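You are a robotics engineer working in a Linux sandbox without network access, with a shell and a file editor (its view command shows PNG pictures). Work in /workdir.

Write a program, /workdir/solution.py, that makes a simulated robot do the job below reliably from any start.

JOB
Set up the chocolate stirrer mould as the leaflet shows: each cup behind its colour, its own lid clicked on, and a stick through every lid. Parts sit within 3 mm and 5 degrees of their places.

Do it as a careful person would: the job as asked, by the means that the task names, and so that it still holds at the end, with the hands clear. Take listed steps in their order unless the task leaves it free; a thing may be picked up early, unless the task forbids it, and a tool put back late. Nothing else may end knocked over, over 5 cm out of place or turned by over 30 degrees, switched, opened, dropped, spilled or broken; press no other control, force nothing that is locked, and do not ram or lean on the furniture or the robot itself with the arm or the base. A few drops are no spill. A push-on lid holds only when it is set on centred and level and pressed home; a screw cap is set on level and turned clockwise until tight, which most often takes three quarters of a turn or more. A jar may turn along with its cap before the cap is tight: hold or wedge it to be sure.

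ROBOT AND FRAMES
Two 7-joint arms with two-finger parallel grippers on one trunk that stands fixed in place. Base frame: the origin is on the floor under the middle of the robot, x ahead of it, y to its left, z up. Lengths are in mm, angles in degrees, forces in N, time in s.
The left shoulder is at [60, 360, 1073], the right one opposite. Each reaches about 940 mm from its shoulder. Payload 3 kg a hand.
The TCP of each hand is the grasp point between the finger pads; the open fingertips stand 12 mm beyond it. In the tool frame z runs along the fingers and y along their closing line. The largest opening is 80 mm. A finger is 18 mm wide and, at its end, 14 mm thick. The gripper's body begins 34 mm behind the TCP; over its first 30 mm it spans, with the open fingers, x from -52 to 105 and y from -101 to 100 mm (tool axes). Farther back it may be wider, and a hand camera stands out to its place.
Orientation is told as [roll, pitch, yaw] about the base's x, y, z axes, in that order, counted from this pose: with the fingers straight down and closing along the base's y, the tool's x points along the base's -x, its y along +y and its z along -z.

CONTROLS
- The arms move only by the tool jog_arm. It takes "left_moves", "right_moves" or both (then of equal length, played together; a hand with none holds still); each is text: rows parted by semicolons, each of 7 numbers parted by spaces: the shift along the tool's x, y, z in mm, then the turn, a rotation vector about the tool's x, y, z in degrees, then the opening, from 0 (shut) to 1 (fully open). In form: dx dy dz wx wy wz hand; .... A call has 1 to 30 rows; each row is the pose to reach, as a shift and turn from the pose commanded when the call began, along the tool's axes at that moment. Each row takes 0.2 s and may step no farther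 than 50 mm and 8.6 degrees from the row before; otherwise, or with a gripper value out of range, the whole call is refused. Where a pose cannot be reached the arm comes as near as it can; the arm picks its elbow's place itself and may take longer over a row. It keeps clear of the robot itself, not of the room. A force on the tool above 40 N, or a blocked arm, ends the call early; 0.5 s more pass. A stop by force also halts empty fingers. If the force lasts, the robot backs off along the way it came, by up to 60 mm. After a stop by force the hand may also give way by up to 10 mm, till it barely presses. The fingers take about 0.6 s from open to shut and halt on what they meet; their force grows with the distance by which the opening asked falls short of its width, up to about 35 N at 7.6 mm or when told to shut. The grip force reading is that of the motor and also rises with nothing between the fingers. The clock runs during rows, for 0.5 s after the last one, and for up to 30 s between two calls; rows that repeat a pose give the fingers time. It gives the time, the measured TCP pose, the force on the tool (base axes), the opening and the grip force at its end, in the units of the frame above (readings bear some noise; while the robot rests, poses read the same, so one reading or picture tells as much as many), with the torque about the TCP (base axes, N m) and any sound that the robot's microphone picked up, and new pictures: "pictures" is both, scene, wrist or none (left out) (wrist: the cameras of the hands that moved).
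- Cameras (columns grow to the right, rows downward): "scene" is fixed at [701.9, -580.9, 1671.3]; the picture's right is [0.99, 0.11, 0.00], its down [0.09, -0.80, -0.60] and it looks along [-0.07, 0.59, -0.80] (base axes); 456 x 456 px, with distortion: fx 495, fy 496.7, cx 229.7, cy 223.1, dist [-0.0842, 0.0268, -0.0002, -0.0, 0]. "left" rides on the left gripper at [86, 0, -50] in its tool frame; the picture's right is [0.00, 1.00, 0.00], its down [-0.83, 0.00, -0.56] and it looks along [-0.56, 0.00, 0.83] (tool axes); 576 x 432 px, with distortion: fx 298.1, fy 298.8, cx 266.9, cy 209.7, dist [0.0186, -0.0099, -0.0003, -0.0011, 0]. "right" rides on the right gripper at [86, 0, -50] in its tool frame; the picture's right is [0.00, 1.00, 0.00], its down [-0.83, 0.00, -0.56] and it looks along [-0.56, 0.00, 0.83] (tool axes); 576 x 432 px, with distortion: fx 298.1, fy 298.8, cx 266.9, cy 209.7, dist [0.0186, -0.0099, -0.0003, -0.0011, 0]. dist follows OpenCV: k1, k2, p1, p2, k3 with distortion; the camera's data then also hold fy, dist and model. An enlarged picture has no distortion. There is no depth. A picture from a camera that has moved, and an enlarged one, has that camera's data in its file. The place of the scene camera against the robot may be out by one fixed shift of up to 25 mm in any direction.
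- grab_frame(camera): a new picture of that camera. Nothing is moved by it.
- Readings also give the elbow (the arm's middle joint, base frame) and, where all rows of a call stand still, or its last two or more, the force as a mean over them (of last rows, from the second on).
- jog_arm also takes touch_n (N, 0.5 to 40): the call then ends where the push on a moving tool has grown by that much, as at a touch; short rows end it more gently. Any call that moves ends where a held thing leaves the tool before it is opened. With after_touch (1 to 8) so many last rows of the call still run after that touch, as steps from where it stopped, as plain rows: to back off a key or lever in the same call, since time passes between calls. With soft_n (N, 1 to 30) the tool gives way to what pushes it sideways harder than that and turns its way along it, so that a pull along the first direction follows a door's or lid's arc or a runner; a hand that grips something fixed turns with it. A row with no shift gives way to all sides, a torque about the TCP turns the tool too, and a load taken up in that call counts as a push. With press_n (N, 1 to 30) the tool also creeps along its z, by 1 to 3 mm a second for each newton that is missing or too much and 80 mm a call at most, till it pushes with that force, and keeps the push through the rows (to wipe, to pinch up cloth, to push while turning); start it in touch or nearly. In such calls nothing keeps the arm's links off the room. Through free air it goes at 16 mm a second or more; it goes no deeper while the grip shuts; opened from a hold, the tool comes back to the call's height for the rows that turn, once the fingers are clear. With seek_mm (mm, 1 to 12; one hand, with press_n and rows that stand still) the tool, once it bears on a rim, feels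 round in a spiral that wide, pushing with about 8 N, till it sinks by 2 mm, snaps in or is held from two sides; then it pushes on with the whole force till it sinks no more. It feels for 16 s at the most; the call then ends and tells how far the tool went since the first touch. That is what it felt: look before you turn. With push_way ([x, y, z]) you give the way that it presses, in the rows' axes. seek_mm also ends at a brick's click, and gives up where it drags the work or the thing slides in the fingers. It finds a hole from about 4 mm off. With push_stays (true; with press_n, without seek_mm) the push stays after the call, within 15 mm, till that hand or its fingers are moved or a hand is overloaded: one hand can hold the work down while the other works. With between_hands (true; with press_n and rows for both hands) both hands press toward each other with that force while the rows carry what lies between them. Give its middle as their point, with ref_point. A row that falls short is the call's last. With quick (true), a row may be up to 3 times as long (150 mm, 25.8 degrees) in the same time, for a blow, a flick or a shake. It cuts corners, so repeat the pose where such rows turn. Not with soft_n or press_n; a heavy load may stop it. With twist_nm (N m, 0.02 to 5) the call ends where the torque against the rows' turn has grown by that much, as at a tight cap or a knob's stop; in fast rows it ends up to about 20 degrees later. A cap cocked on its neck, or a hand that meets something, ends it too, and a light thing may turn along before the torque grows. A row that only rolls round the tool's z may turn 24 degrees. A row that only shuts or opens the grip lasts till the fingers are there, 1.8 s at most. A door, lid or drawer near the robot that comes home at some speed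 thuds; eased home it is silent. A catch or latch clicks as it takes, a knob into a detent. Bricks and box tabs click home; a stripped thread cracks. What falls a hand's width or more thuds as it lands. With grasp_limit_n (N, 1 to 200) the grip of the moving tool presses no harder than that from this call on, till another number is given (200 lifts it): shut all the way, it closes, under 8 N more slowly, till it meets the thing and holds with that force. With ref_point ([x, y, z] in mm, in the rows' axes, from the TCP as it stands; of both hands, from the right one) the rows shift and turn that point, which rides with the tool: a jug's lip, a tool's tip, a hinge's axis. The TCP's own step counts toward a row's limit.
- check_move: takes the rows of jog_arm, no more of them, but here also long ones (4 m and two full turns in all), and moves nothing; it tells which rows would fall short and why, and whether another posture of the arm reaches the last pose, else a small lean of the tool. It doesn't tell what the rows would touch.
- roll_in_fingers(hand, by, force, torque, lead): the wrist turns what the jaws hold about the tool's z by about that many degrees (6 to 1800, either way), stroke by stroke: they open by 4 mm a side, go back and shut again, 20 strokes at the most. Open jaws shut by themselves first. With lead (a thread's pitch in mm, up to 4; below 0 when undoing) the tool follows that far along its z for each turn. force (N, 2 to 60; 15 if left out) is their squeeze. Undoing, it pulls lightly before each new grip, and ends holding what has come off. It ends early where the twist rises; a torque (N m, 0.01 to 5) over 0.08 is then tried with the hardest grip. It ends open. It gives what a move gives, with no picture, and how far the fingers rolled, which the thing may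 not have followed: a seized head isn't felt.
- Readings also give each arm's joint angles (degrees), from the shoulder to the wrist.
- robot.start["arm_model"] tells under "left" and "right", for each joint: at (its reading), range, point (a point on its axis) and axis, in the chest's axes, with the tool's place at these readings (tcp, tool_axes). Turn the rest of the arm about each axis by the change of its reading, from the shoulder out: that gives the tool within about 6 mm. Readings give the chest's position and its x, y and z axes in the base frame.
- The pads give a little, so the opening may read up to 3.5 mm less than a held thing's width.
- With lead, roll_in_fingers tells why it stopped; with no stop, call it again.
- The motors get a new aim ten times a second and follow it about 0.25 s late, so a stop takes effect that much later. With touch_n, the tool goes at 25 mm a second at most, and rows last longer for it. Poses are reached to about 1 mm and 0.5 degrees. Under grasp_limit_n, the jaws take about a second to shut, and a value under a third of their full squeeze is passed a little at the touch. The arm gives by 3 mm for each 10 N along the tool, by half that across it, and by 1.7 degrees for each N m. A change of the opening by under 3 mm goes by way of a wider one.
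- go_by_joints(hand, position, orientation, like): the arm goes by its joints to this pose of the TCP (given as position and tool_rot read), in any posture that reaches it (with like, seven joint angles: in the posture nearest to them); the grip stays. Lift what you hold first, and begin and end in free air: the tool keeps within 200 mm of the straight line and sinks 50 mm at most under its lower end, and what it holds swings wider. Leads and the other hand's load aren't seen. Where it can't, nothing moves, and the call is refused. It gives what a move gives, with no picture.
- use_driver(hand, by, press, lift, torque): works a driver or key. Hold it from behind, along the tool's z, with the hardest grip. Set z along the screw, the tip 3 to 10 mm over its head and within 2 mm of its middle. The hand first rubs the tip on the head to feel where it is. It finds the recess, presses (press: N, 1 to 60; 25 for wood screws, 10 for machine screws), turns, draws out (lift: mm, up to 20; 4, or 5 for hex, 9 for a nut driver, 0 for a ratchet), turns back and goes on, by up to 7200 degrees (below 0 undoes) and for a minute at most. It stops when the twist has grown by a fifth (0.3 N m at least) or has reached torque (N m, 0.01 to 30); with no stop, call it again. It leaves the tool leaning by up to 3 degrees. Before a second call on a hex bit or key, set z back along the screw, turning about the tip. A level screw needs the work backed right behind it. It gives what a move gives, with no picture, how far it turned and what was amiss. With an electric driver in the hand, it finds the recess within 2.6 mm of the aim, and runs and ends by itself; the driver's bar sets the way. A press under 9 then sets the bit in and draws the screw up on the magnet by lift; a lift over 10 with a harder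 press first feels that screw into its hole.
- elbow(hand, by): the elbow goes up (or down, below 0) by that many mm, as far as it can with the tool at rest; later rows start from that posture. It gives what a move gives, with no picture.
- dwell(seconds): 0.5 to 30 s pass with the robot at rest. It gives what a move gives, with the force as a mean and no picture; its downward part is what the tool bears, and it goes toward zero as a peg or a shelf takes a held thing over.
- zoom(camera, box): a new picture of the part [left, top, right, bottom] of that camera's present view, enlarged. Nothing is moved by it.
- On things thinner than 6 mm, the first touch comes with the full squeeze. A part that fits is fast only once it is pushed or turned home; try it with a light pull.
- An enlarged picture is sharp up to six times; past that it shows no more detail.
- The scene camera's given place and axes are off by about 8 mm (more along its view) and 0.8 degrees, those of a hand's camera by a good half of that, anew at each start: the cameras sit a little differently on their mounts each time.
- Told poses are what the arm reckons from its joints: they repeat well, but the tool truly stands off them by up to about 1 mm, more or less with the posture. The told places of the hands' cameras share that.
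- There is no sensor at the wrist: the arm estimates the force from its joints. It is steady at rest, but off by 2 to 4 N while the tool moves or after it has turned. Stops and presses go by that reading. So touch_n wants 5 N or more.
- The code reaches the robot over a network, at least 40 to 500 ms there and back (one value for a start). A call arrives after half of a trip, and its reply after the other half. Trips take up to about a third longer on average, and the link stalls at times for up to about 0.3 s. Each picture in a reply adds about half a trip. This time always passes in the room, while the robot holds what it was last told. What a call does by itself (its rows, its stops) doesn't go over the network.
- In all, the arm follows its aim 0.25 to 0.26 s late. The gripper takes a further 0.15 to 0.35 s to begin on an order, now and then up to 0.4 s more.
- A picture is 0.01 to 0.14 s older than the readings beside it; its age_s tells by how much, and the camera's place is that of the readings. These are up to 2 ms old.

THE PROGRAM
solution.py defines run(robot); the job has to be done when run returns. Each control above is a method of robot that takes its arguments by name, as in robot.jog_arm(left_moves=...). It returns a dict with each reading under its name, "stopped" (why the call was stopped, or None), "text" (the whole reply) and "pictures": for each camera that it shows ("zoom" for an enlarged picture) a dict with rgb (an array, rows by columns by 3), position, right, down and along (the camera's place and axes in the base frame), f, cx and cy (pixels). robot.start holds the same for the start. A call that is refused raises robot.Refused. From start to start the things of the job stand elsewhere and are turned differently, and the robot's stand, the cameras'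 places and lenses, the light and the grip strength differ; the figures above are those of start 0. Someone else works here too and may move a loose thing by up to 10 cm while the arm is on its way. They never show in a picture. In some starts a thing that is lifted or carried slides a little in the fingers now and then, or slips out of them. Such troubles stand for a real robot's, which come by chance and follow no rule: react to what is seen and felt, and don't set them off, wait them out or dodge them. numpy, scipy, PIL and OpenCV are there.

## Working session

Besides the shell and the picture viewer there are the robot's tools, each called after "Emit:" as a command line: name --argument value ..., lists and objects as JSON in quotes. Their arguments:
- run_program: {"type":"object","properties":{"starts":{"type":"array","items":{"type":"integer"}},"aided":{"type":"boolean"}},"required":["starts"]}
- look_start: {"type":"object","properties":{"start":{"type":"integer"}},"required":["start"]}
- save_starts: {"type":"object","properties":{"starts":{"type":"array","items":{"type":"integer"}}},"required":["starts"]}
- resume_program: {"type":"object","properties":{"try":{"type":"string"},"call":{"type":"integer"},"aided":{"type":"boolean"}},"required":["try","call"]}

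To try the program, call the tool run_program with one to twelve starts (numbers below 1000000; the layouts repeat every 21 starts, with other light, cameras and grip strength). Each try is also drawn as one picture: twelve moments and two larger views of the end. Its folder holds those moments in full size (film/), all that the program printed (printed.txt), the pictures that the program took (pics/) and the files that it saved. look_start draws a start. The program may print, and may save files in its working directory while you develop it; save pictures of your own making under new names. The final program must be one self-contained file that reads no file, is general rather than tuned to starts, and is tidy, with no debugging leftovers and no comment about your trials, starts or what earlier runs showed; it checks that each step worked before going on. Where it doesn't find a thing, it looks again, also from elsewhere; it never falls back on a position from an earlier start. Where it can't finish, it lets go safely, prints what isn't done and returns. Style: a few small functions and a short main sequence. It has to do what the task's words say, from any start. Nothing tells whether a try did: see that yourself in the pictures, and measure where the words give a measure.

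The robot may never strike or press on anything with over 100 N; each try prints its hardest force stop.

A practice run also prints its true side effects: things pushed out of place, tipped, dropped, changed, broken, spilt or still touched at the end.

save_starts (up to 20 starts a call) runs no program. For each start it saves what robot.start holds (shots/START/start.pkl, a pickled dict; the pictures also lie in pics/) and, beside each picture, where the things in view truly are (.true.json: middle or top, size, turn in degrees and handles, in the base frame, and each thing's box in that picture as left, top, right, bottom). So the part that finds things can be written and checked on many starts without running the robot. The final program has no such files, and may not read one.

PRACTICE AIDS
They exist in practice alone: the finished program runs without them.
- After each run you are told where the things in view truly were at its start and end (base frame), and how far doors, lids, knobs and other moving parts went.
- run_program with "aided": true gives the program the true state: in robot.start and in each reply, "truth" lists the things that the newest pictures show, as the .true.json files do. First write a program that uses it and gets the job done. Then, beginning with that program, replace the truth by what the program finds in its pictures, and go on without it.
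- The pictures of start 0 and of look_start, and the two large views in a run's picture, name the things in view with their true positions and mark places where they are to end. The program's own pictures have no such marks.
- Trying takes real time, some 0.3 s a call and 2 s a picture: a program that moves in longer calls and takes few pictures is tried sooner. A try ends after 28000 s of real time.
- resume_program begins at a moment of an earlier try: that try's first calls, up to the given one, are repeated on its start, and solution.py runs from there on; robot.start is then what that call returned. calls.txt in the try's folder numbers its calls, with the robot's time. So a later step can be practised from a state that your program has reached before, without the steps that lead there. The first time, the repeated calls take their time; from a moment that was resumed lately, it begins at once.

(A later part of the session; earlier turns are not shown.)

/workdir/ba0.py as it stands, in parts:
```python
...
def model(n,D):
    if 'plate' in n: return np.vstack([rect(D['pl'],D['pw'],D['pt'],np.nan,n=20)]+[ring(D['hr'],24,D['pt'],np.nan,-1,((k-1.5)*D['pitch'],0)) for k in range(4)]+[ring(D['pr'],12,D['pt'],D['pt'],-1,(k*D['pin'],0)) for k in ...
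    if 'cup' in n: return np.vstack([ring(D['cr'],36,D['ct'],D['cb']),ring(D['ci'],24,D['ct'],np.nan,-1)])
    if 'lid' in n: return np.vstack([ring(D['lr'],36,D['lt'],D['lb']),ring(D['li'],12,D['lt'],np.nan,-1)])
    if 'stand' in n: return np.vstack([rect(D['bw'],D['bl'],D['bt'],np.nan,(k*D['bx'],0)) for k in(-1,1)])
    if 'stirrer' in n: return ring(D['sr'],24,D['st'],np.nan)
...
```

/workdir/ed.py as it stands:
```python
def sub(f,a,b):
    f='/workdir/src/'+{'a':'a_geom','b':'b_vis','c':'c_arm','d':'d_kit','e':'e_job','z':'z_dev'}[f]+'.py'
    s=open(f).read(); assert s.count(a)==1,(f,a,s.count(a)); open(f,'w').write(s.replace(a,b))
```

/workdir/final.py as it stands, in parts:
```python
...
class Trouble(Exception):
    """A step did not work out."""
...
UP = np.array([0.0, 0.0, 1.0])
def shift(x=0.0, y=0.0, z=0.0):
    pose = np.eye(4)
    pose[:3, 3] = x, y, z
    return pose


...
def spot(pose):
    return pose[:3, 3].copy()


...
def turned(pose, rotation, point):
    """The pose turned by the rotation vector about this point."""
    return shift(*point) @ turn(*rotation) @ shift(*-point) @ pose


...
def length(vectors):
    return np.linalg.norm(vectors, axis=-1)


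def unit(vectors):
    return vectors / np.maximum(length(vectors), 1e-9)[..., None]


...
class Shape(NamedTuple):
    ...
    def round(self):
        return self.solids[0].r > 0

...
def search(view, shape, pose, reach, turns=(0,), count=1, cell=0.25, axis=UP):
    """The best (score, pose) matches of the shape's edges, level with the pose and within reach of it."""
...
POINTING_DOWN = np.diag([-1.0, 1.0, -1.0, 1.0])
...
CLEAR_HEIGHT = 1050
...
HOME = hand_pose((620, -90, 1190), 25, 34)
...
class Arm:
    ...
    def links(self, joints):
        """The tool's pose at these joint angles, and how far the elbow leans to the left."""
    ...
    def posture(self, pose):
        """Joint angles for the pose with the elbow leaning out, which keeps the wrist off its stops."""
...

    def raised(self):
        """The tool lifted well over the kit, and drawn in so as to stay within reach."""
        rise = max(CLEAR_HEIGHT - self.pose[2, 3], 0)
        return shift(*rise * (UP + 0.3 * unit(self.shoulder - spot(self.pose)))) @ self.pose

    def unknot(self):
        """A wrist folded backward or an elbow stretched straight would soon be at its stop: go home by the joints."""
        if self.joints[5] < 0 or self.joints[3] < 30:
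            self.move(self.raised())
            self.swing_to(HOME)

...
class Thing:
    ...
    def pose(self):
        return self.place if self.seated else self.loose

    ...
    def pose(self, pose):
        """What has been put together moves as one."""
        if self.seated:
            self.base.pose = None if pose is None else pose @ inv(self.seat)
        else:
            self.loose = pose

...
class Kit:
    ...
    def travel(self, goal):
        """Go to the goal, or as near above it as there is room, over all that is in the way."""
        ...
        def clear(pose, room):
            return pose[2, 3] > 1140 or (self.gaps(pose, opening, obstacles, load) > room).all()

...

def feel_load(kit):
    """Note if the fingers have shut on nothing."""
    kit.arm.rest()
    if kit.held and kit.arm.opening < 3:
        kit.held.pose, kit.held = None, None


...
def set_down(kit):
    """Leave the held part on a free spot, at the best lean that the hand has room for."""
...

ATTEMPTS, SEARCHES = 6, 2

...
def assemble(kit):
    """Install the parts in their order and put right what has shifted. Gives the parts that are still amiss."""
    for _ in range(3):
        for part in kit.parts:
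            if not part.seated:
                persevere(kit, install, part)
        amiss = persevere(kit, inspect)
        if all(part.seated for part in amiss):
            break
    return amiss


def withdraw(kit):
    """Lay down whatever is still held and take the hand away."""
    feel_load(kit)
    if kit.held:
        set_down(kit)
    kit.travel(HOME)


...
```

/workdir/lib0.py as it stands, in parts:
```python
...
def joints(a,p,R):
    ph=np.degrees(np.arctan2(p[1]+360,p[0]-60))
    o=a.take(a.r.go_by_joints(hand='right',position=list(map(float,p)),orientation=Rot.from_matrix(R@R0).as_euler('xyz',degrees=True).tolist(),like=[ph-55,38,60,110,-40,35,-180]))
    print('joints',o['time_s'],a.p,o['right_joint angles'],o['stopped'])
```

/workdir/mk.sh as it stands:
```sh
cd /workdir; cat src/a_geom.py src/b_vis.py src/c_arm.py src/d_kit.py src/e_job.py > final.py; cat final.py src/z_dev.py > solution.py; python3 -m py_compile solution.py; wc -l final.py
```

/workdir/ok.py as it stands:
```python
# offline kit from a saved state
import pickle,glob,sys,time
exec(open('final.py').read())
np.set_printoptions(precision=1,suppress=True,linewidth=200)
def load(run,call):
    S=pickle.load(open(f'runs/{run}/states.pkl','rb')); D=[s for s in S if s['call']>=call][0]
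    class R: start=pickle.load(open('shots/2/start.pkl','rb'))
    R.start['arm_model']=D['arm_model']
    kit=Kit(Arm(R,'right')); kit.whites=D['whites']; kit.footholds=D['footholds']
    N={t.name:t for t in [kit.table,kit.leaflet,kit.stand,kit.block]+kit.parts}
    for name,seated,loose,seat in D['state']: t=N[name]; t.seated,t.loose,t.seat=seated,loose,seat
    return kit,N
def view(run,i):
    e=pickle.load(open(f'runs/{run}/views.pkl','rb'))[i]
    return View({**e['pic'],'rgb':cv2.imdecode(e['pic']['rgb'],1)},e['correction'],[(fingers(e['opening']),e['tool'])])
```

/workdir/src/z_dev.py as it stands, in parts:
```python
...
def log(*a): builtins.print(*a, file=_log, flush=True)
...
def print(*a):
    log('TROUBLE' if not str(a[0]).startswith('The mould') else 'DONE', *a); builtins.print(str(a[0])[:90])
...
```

```bash
cd /workdir; cp final.py solution.py; cat >> solution.py <<'EOF'

def run(robot):
    s = robot.start
    print({k: s.get(k) for k in ("right_position", "right_tool_rot", "right_joint angles", "right_opening", "stopped")})
    print(s.get("text", "")[:500])
    for dz in (2, 20):
        try:
            o = robot.jog_arm(right_moves=f"0 0 {-dz} 0 0 0 0")
            print({k: o.get(k) for k in ("right_position", "right_tool_rot", "right_joint angles", "stopped")}, [k for k in o if not k.startswith(("left", "right", "chest"))])
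        except robot.Refused as e: print(e)
EOF
python3 - <<'EOF'
import pickle
print(pickle.load(open('/workdir/shots/2/start.pkl','rb'))['arm_model']['right']['range'])
EOF
```

```text
[[-164.0, 164.0], [-99.0, 99.0], [-164.0, 164.0], [6.0, 174.0], [-164.0, 164.0], [-33.0, 179.0], [-209.0, 119.0]]
```

Emit:
resume_program --try "060_start72" --call 317

```text
start 72: the program ran to its end; ended at 432 s after 2 calls; force stops 0; side effects: sm cup0 is still touched; picture: runs/061_start72/film.png
truly, at the start (base frame, mm): mould stand middle [733.0, -68.0, 878.0], turned -55.0 degrees; four-hole plate middle [653.0, -125.0, 855.0], turned -45.0 degrees; brown mould cup middle [562.0, -169.0, 869.0], turned -35.0 degrees; wooden stirrer stick middle [522.0, 36.0, 901.0], turned -37.0 degrees; cream mould cup middle [435.0, -36.0, 869.0], turned -64.0 degrees; wooden stirrer stick middle [561.0, 7.0, 901.0], turned -37.0 degrees; orange mould cup middle [607.0, -215.0, 869.0], turned -43.0 degrees; wooden stirrer stick middle [496.0, 1.0, 901.0], turned -37.0 degrees; green mould cup middle [492.0, -83.0, 869.0], turned -59.0 degrees; wooden stirrer stick middle [534.0, -28.0, 901.0], turned -37.0 degrees; brown mould lid middle [814.0, -258.0, 857.0], turned 145.0 degrees; cream mould lid middle [890.0, -220.0, 857.0], turned -37.0 degrees; orange mould lid middle [652.0, -257.0, 857.0], turned -46.0 degrees; green mould lid middle [723.0, -284.0, 857.0], turned -154.0 degrees; stick block middle [528.0, 4.0, 864.0], turned -37.0 degrees; leaflet middle [836.0, 58.0, 983.0], turned -45.0 degrees
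truly, at the end (base frame, mm): mould stand middle [733.0, -68.0, 878.0], turned -55.0 degrees; four-hole plate middle [733.0, -69.0, 895.0], turned -55.0 degrees; brown mould cup middle [593.0, -166.0, 906.0], turned 113.0 degrees; wooden stirrer stick middle [522.0, 36.0, 901.0], turned -37.0 degrees; cream mould cup middle [719.0, -49.0, 889.0], turned -134.0 degrees; wooden stirrer stick middle [561.0, 7.0, 901.0], turned -37.0 degrees; orange mould cup middle [747.0, -88.0, 889.0], turned -87.0 degrees; wooden stirrer stick middle [496.0, 1.0, 901.0], turned -37.0 degrees; green mould cup middle [775.0, -127.0, 889.0], turned -106.0 degrees; wooden stirrer stick middle [534.0, -28.0, 901.0], turned -37.0 degrees; brown mould lid middle [814.0, -258.0, 857.0], turned 145.0 degrees; cream mould lid middle [890.0, -220.0, 857.0], turned -37.0 degrees; orange mould lid middle [652.0, -257.0, 857.0], turned -46.0 degrees; green mould lid middle [723.0, -284.0, 857.0], turned -154.0 degrees; stick block middle [528.0, 4.0, 864.0], turned -37.0 degrees; leaflet middle [836.0, 58.0, 983.0], turned -45.0 degrees
{'right_position': [606.6, -165.9, 894.8], 'right_tool_rot': [-0.4, 21.0, 179.3], 'right_joint angles': [-136.8, -35.9, 151.4, 96.0, -163.7, -32.6, 10.5], 'right_opening': 32.9, 'stopped': None}
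time_s: 429.8
left_position: [399.9, 450.4, 1229.5]
left_tool_rot: [0.0, 0.0, 0.0]
left_ft_force: [0.7, -0.8, 0.1]
left_moment: [0.0, 0.12, 0.05]
left_opening: 79.9
left_gripper_force: 0.0
left_joint angles: [8.9, -39.1, -16.5, 129.8, -10.3, 88.1, -3.8]
left_elbow: [-72.0, 404.1, 1367.9]
right_position: [606.6, -165.9, 894.8]
right_tool_rot: [-0.4, 21.0, 179.3]
right_ft_force: [0.5, -0.3, -1.3]
right_moment: [0.01, 0.13, -0.06]
right_opening: 32.9
right_gripper_force: 12.0
right_joint angles: [-
{'right_position': [605.9, -165.7, 895.7], 'right_tool_rot': [-0.4, 21.0, 179.3], 'right_joint angles': [-136.7, -35.7, 151.3, 96.1, -163.7, -32.6, 10.5], 'stopped': None} ['stopped', 'text', 'time_s', 'pictures']
{'right_position': [597.8, -166.8, 913.1], 'right_tool_rot': [-0.8, 21.6, 179.2], 'right_joint angles': [-134.6, -32.8, 149.5, 98.6, -164.1, -32.6, 10.7], 'stopped': None} ['stopped', 'text', 'time_s', 'pictures']
```

Emit:
resume_program --try "060_start72" --call 321

```text
start 72: the program ran to its end; ended at 435 s after 2 calls; force stops 0; side effects: sm cup0 is still touched; picture: runs/062_start72/film.png
truly, at the start (base frame, mm): mould stand middle [733.0, -68.0, 878.0], turned -55.0 degrees; four-hole plate middle [653.0, -125.0, 855.0], turned -45.0 degrees; brown mould cup middle [562.0, -169.0, 869.0], turned -35.0 degrees; wooden stirrer stick middle [522.0, 36.0, 901.0], turned -37.0 degrees; cream mould cup middle [435.0, -36.0, 869.0], turned -64.0 degrees; wooden stirrer stick middle [561.0, 7.0, 901.0], turned -37.0 degrees; orange mould cup middle [607.0, -215.0, 869.0], turned -43.0 degrees; wooden stirrer stick middle [496.0, 1.0, 901.0], turned -37.0 degrees; green mould cup middle [492.0, -83.0, 869.0], turned -59.0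 degrees; wooden stirrer stick middle [534.0, -28.0, 901.0], turned -37.0 degrees; brown mould lid middle [814.0, -258.0, 857.0], turned 145.0 degrees; cream mould lid middle [890.0, -220.0, 857.0], turned -37.0 degrees; orange mould lid middle [652.0, -257.0, 857.0], turned -46.0 degrees; green mould lid middle [723.0, -284.0, 857.0], turned -154.0 degrees; stick block middle [528.0, 4.0, 864.0], turned -37.0 degrees; leaflet middle [836.0, 58.0, 983.0], turned -45.0 degrees
truly, at the end (base frame, mm): mould stand middle [733.0, -68.0, 878.0], turned -55.0 degrees; four-hole plate middle [733.0, -69.0, 895.0], turned -55.0 degrees; brown mould cup middle [590.0, -169.0, 919.0], turned 113.0 degrees; wooden stirrer stick middle [522.0, 36.0, 901.0], turned -37.0 degrees; cream mould cup middle [719.0, -49.0, 889.0], turned -134.0 degrees; wooden stirrer stick middle [561.0, 7.0, 901.0], turned -37.0 degrees; orange mould cup middle [747.0, -88.0, 889.0], turned -87.0 degrees; wooden stirrer stick middle [496.0, 1.0, 901.0], turned -37.0 degrees; green mould cup middle [775.0, -127.0, 889.0], turned -106.0 degrees; wooden stirrer stick middle [534.0, -28.0, 901.0], turned -37.0 degrees; cream mould lid middle [890.0, -220.0, 857.0], turned -37.0 degrees; orange mould lid middle [652.0, -257.0, 857.0], turned -46.0 degrees; green mould lid middle [723.0, -284.0, 857.0], turned -154.0 degrees; stick block middle [528.0, 4.0, 864.0], turned -37.0 degrees; leaflet middle [836.0, 58.0, 983.0], turned -45.0 degrees
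{'right_position': [598.7, -169.5, 917.8], 'right_tool_rot': [-1.0, 21.9, 179.1], 'right_joint angles': [-134.7, -32.2, 149.2, 98.8, -163.9, -32.6, 10.1], 'right_opening': 32.8, 'stopped': None}
time_s: 433.5
left_position: [399.7, 450.4, 1229.6]
left_tool_rot: [0.0, 0.0, 0.0]
left_ft_force: [-0.5, -0.4, -0.3]
left_moment: [-0.01, -0.02, -0.02]
left_opening: 79.9
left_gripper_force: 0.0
left_joint angles: [8.9, -39.1, -16.5, 129.8, -10.3, 88.1, -3.8]
left_elbow: [-73.0, 404.1, 1367.9]
right_position: [598.7, -169.5, 917.8]
right_tool_rot: [-1.0, 21.9, 179.1]
right_ft_force: [0.5, -0.1, -0.5]
right_moment: [0.0, 0.23, -0.07]
right_opening: 32.8
right_gripper_force: 12.0
right_joint angle
{'right_position': [597.6, -169.2, 919.9], 'right_tool_rot': [-1.0, 21.9, 179.1], 'right_joint angles': [-134.4, -31.9, 148.9, 99.0, -164.0, -32.8, 10.3], 'stopped': None} ['stopped', 'text', 'time_s', 'pictures']
{'right_position': [594.8, -169.6, 926.2], 'right_tool_rot': [-1.5, 22.0, 178.9], 'right_joint angles': [-134.0, -30.7, 148.6, 99.9, -163.9, -32.8, 9.9], 'stopped': None} ['stopped', 'text', 'time_s', 'pictures']
```

```bash
cd /workdir; python3 - <<'EOF'
from ed import sub
sub('c','''        """The tool lifted well over the kit, and drawn in so as to stay within reach."""
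        rise = max(CLEAR_HEIGHT - self.pose[2, 3], 0)
        return shift(*rise * (UP + 0.3 * unit(self.shoulder - spot(self.pose)))) @ self.pose
''','''        """The tool well over the kit: lifted and drawn in or, with the wrist jammed, swung up about the shoulder."""
        rise, inward = max(CLEAR_HEIGHT - self.pose[2, 3], 0), self.shoulder - spot(self.pose)
        if self.wrist_jammed():
            return turned(self.pose, np.degrees(rise / length(inward)) * unit(np.cross(UP, inward)), self.shoulder)
        return shift(*rise * (UP + 0.3 * unit(inward))) @ self.pose
''')
sub('c','''    def raised(self):''','''    def wrist_jammed(self):
        """Whether one of the wrist's joints is at its stop."""
        return (abs(self.model["range"] - self.joints[:, None])[4:] < 2).any()

    def raised(self):''')
sub('c','''        if self.joints[5] < 0 or self.joints[3] < 30:''','''        if self.joints[5] < 0 or self.joints[3] < 30 or self.wrist_jammed():''')
sub('e','''    feel_load(kit)
    if kit.held:
        set_down(kit)
    kit.travel(HOME)
''','''    for _ in range(3):
        try:
            feel_load(kit)
            if kit.held:
                set_down(kit)
            return kit.travel(HOME)
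        except (Trouble, kit.arm.robot.Refused) as trouble:
            print(f"Setback: {trouble}")
    print("The hand could not be taken clear.")
''')
sub('e','''    try:
        withdraw(kit)
    except (Trouble, robot.Refused) as trouble:
        print(f"The hand could not be taken clear: {trouble}")''','''    withdraw(kit)''')
sub('e','ATTEMPTS, SEARCHES = 6, 2','ATTEMPTS, SEARCHES = 8, 2')
EOF
sh mk.sh; awk 'length>120' final.py
# how often were wrist joints at a stop in logged runs?
python3 - <<'EOF'
import glob,re,numpy as np
R=np.array([[-164,164],[-33,179],[-209,119]])
for f in sorted(glob.glob('/workdir/runs/0[45]*/log.txt')):
    Q=np.array([eval(m) for m in re.findall(r' q (\[.*?\])',open(f).read())])
    if len(Q):
        j=(abs(R[None]-Q[:,4:,None])<2.5).any(axis=(1,2))
        if j.any(): print(f.split('/')[-2],len(Q),j.sum(),Q[j][0],Q[j][-1])
EOF
cp final.py solution.py; python3 - <<'EOF'
import pickle
m=pickle.load(open('/workdir/shots/2/start.pkl','rb'))['arm_model']
open('/workdir/solution.py','a').write('''

def run(robot):
    robot.start = {**robot.start, 'arm_model': %r, 'pictures': {'right': robot.grab_frame(camera='right')['pictures']['right']}}
    arm = Arm(robot, "right"); arm.asked_opening = 0
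    jog = arm.jog
    def spy(*a, **k):
        r = jog(*a, **k); print(spot(arm.pose), r["right_tool_rot"], arm.joints); return r
    arm.jog = spy
    print(arm.wrist_jammed(), arm.joints)
    arm.unknot(); print(spot(arm.pose), arm.joints, arm.opening)
''' % m)
EOF
```

```text
1330 final.py
044_start17 59 1 [ -11  -17   46  128   31   32 -209] [ -11  -17   46  128   31   32 -209]
049_start11 235 2 [  -9  -16   44  128   29   33 -208] [ -11  -17   46  128   31   33 -209]
```

Emit:
resume_program --try "060_start72" --call 317

```text
start 72: the program crashed; ended at 432 s after 3 calls; force stops 0; side effects: sm cup0 is still touched; picture: runs/063_start72/film.png
truly, at the start (base frame, mm): mould stand middle [733.0, -68.0, 878.0], turned -55.0 degrees; four-hole plate middle [653.0, -125.0, 855.0], turned -45.0 degrees; brown mould cup middle [562.0, -169.0, 869.0], turned -35.0 degrees; wooden stirrer stick middle [522.0, 36.0, 901.0], turned -37.0 degrees; cream mould cup middle [435.0, -36.0, 869.0], turned -64.0 degrees; wooden stirrer stick middle [561.0, 7.0, 901.0], turned -37.0 degrees; orange mould cup middle [607.0, -215.0, 869.0], turned -43.0 degrees; wooden stirrer stick middle [496.0, 1.0, 901.0], turned -37.0 degrees; green mould cup middle [492.0, -83.0, 869.0], turned -59.0 degrees; wooden stirrer stick middle [534.0, -28.0, 901.0], turned -37.0 degrees; brown mould lid middle [814.0, -258.0, 857.0], turned 145.0 degrees; cream mould lid middle [890.0, -220.0, 857.0], turned -37.0 degrees; orange mould lid middle [652.0, -257.0, 857.0], turned -46.0 degrees; green mould lid middle [723.0, -284.0, 857.0], turned -154.0 degrees; stick block middle [528.0, 4.0, 864.0], turned -37.0 degrees; leaflet middle [836.0, 58.0, 983.0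], turned -45.0 degrees
truly, at the end (base frame, mm): mould stand middle [733.0, -68.0, 878.0], turned -55.0 degrees; four-hole plate middle [733.0, -69.0, 895.0], turned -55.0 degrees; brown mould cup middle [629.0, -156.0, 1039.0], turned 104.0 degrees; wooden stirrer stick middle [522.0, 36.0, 901.0], turned -37.0 degrees; cream mould cup middle [719.0, -49.0, 889.0], turned -134.0 degrees; wooden stirrer stick middle [561.0, 7.0, 901.0], turned -37.0 degrees; orange mould cup middle [747.0, -88.0, 889.0], turned -87.0 degrees; wooden stirrer stick middle [496.0, 1.0, 901.0], turned -37.0 degrees; green mould cup middle [775.0, -127.0, 889.0], turned -106.0 degrees; wooden stirrer stick middle [534.0, -28.0, 901.0], turned -37.0 degrees; brown mould lid middle [814.0, -258.0, 857.0], turned 145.0 degrees; cream mould lid middle [890.0, -220.0, 857.0], turned -37.0 degrees; orange mould lid middle [652.0, -257.0, 857.0], turned -46.0 degrees; green mould lid middle [723.0, -284.0, 857.0], turned -154.0 degrees; stick block middle [528.0, 4.0, 864.0], turned -37.0 degrees; leaflet middle [836.0, 58.0, 983.0], turned -45.0 degrees
True [-136.8  -35.9  151.4   96.  -163.7  -32.6   10.5]
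[ 631.8 -156.5 1046.7] [-6.5, 34.5, 176.6] [-124.   -23.3  136.7   95.8 -163.6  -32.6   10.3]
Traceback (most recent call last):
  File "solution.py", line 1341, in run
    arm.unknot(); print(spot(arm.pose), arm.joints, arm.opening)
    ~~~~~~~~~~^^
  File "solution.py", line 661, in unknot
    self.swing_to(HOME)
    ~~~~~~~~~~~~~^^^^^^
  File "solution.py", line 636, in swing_to
    return self.note(self.robot.go_by_joints(hand=self.side, position=spot(pose).tolist(),
                     ~~~~~~~~~~~~~~~~~~~~~~~^^^^^^^^^^^^^^^^^^^^^^^^^^^^^^^^^^^^^^^^^^^^^^
Refused: it found no way there; nothing moved
```

```bash
cd /workdir; cat > t20.py <<'EOF'
from ok import *
import re
kit,N=load('058_start49',276); arm=kit.arm
q1=arm.posture(HOME); print(q1)
q0=np.array([-124.,-23.3,136.7,95.8,-163.6,-32.6,10.3])
for s in np.linspace(0,1,9):
    t,e=arm.links(q0+(q1-q0)*s); print('%.2f'%s,spot(t),t[:3,2].round(2)*100,'elbow %.0f'%e)
# earlier swings home that were logged
for f in sorted(glob.glob('runs/0[345]*/log.txt')):
    L=[l for l in open(f) if l.startswith('   #') or 'no way' in l]
    for a,b in zip(L,L[1:]):
        m=re.search(r' q (\[.*?\])',a)
        if m and (' go_ ' in b or 'no way' in b):
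            q=np.array(eval(m.group(1)),float)
            if q[5]<0 or q[3]<30 or 'no way' in b:
                P=np.array([spot(arm.links(q+(q1-q)*s)[0]) for s in np.linspace(0,1,11)])
                print(f.split('/')[1],q.astype(int),'elbow %.0f'%arm.links(q)[1],'sink %.0f dev %.0f'%(min(P[0,2],P[-1,2])-P[:,2].min(), length(P-np.linspace(P[0],P[-1],11)).max()),'REFUSED' if 'no way' in b else 'ok')
EOF
python3 t20.py
```

```text
[ -68.9   31.3  105.2  116.9  -49.5   44.2 -147.5]
0.00 [ 631.8 -156.5 1047. ] [ 57.   8. -82.] elbow 17
0.12 [ 638.   -88.1 1111.9] [ 70.  28. -66.] elbow 13
0.25 [ 640.3  -43.8 1186.9] [ 80.  39. -46.] elbow 8
0.38 [ 641.9  -28.1 1257.7] [ 87.  39. -30.] elbow 3
0.50 [ 646.   -37.7 1308.9] [ 92.  33. -22.] elbow -4
0.62 [ 652.6  -61.8 1328.1] [ 93.  24. -26.] elbow -12
0.75 [ 656.9  -86.  1310.3] [ 89.  18. -42.] elbow -20
0.88 [ 649.6  -97.5 1259.9] [ 76.  18. -63.] elbow -27
1.00 [ 620.  -90. 1190.] [ 51.  24. -83.] elbow -35
034_start1 [-102    4  117  124 -148  -16  -36] elbow -4 sink 0 dev 112 ok
035_start1 [ -54   -5   62  129 -115  -22  -67] elbow 5 sink 0 dev 62 ok
036_start25 [ -50   10   68  133  -81   -4 -117] elbow -9 sink 0 dev 33 ok
036_start30 [ -70   13   82  136  -79   -2 -120] elbow -13 sink 0 dev 27 ok
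036_start4 [ -55   14   74  133  -82   -1 -118] elbow -14 sink 0 dev 28 ok
039_start2 [ -30    8   40  126 -116  -21  -91] elbow -5 sink 0 dev 67 ok
039_start3 [ -48   23   70  117 -139   -2  -68] elbow -22 sink 0 dev 59 ok
054_start9 [ -68   12   80  135  -81   -2 -118] elbow -12 sink 0 dev 28 ok
054_start9 [ -38   -7   38  138 -102  -27  -99] elbow 5 sink 9 dev 83 ok
```

```bash
cd /workdir; python3 - <<'EOF'
from ed import sub
sub('c','''            raise Trouble("a pose is out of the arm's reach")
        angles = Rotation.from_matrix((pose @ POINTING_DOWN)[:3, :3]).as_euler("xyz", degrees=True)
        return self.note(self.robot.go_by_joints(hand=self.side, position=spot(pose).tolist(),
                                                 orientation=angles.tolist(), like=joints.tolist()))
''','''            raise Trouble("a pose is out of the arm's reach")
        self.go_by_joints(pose, joints)

    def go_by_joints(self, pose, joints):
        """A long swing that is refused is made in two halves, if that leads well over the kit."""
        angles = Rotation.from_matrix((pose @ POINTING_DOWN)[:3, :3]).as_euler("xyz", degrees=True)
        try:
            self.note(self.robot.go_by_joints(hand=self.side, position=spot(pose).tolist(),
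                                              orientation=angles.tolist(), like=joints.tolist()))
        except self.robot.Refused:
            halfway = (self.joints + joints) / 2
            stopover, _ = self.links(halfway)
            if abs(joints - halfway).max() < 20 or stopover[2, 3] < CLEAR_HEIGHT:
                raise
            self.go_by_joints(stopover, halfway)
            self.go_by_joints(pose, joints)
''')
EOF
sh mk.sh; awk 'length>120' final.py
cp final.py solution.py; python3 - <<'EOF'
import pickle
m=pickle.load(open('/workdir/shots/2/start.pkl','rb'))['arm_model']
open('/workdir/solution.py','a').write('''

def run(robot):
    robot.start = {**robot.start, 'arm_model': %r, 'pictures': {'right': robot.grab_frame(camera='right')['pictures']['right']}}
    arm = Arm(robot, "right"); arm.asked_opening = 0
    note = arm.note
    def spy(r):
        note(r); print(spot(arm.pose), r["right_tool_rot"], arm.joints); return r
    arm.note = spy
    try: arm.unknot()
    except robot.Refused as e: print(e)
    print(arm.opening)
''' % m)
EOF
```

```text
1342 final.py
```

Emit:
resume_program --try "060_start72" --call 317

```text
start 72: the program ran to its end; ended at 440 s after 9 calls; force stops 0; side effects: sm cup0 is still touched; picture: runs/064_start72/film.png
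truly, at the start (base frame, mm): mould stand middle [733.0, -68.0, 878.0], turned -55.0 degrees; four-hole plate middle [653.0, -125.0, 855.0], turned -45.0 degrees; brown mould cup middle [562.0, -169.0, 869.0], turned -35.0 degrees; wooden stirrer stick middle [522.0, 36.0, 901.0], turned -37.0 degrees; cream mould cup middle [435.0, -36.0, 869.0], turned -64.0 degrees; wooden stirrer stick middle [561.0, 7.0, 901.0], turned -37.0 degrees; orange mould cup middle [607.0, -215.0, 869.0], turned -43.0 degrees; wooden stirrer stick middle [496.0, 1.0, 901.0], turned -37.0 degrees; green mould cup middle [492.0, -83.0, 869.0], turned -59.0 degrees; wooden stirrer stick middle [534.0, -28.0, 901.0], turned -37.0 degrees; brown mould lid middle [814.0, -258.0, 857.0], turned 145.0 degrees; cream mould lid middle [890.0, -220.0, 857.0], turned -37.0 degrees; orange mould lid middle [652.0, -257.0, 857.0], turned -46.0 degrees; green mould lid middle [723.0, -284.0, 857.0], turned -154.0 degrees; stick block middle [528.0, 4.0, 864.0], turned -37.0 degrees; leaflet middle [836.0, 58.0, 983.0], turned -45.0 degrees
truly, at the end (base frame, mm): mould stand middle [733.0, -68.0, 878.0], turned -55.0 degrees; four-hole plate middle [733.0, -69.0, 895.0], turned -55.0 degrees; brown mould cup middle [616.0, -92.0, 1180.0], turned 132.0 degrees; wooden stirrer stick middle [522.0, 36.0, 901.0], turned -37.0 degrees; cream mould cup middle [719.0, -49.0, 889.0], turned -134.0 degrees; wooden stirrer stick middle [561.0, 7.0, 901.0], turned -37.0 degrees; orange mould cup middle [747.0, -88.0, 889.0], turned -87.0 degrees; wooden stirrer stick middle [496.0, 1.0, 901.0], turned -37.0 degrees; green mould cup middle [775.0, -127.0, 889.0], turned -106.0 degrees; wooden stirrer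 stick middle [534.0, -28.0, 901.0], turned -37.0 degrees; brown mould lid middle [814.0, -258.0, 857.0], turned 145.0 degrees; cream mould lid middle [890.0, -220.0, 857.0], turned -37.0 degrees; orange mould lid middle [652.0, -257.0, 857.0], turned -46.0 degrees; green mould lid middle [723.0, -284.0, 857.0], turned -154.0 degrees; stick block middle [528.0, 4.0, 864.0], turned -37.0 degrees; leaflet middle [836.0, 58.0, 983.0], turned -45.0 degrees
[ 631.8 -158.  1046.4] [-6.4, 34.5, 176.6] [-124.4  -23.2  137.2   95.8 -164.   -32.6   10.6]
[ 640.2  -43.7 1186.1] [-20.6, 60.3, -177.7] [-110.4   -9.8  129.1  100.8 -136.3  -13.6  -27.8]
[ 642.1  -27.3 1257.3] [-26.1, 70.5, 176.9] [ -98.5   -3.6  119.9  103.  -122.7   -4.5  -46.2]
[ 646.   -37.5 1309. ] [-29.2, 75.4, 169.5] [ -94.1    4.3  118.9  106.4 -107.     6.2  -68.2]
[ 619.6  -90.2 1189.8] [0.0, 34.0, -155.3] [ -69.1   31.2  105.3  117.   -49.6   44.2 -147.2]
32.6
```

```bash
cd /workdir; python3 - <<'EOF'
from ed import sub
sub('c','abs(joints - halfway).max() < 20','abs(joints - halfway).max() < 5')
EOF
sh mk.sh; awk 'length>120' final.py; cp final.py solution.py; rm -rf old/src8; cp -r src old/src8; tail -28 solution.py
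```

```text
1342 final.py
            break
    return amiss


def withdraw(kit):
    """Lay down whatever is still held and take the hand away."""
    for _ in range(3):
        try:
            feel_load(kit)
            if kit.held:
                set_down(kit)
            return kit.travel(HOME)
        except (Trouble, kit.arm.robot.Refused) as trouble:
            print(f"Setback: {trouble}")
    print("The hand could not be taken clear.")


def run(robot):
    kit = Kit(Arm(robot, "right"))
    try:
        get_ready(Arm(robot, "left"), kit.arm)
        persevere(kit, Kit.read_labels)
        amiss = assemble(kit)
    except (Trouble, robot.Refused) as trouble:
        print(f"Giving up: {trouble}")
        amiss = [part for part in kit.parts if not part.seated] or [kit.plate]
    print("Not in place: " + ", ".join(part.name for part in amiss) if amiss else "The mould is set up.")
    withdraw(kit)
```

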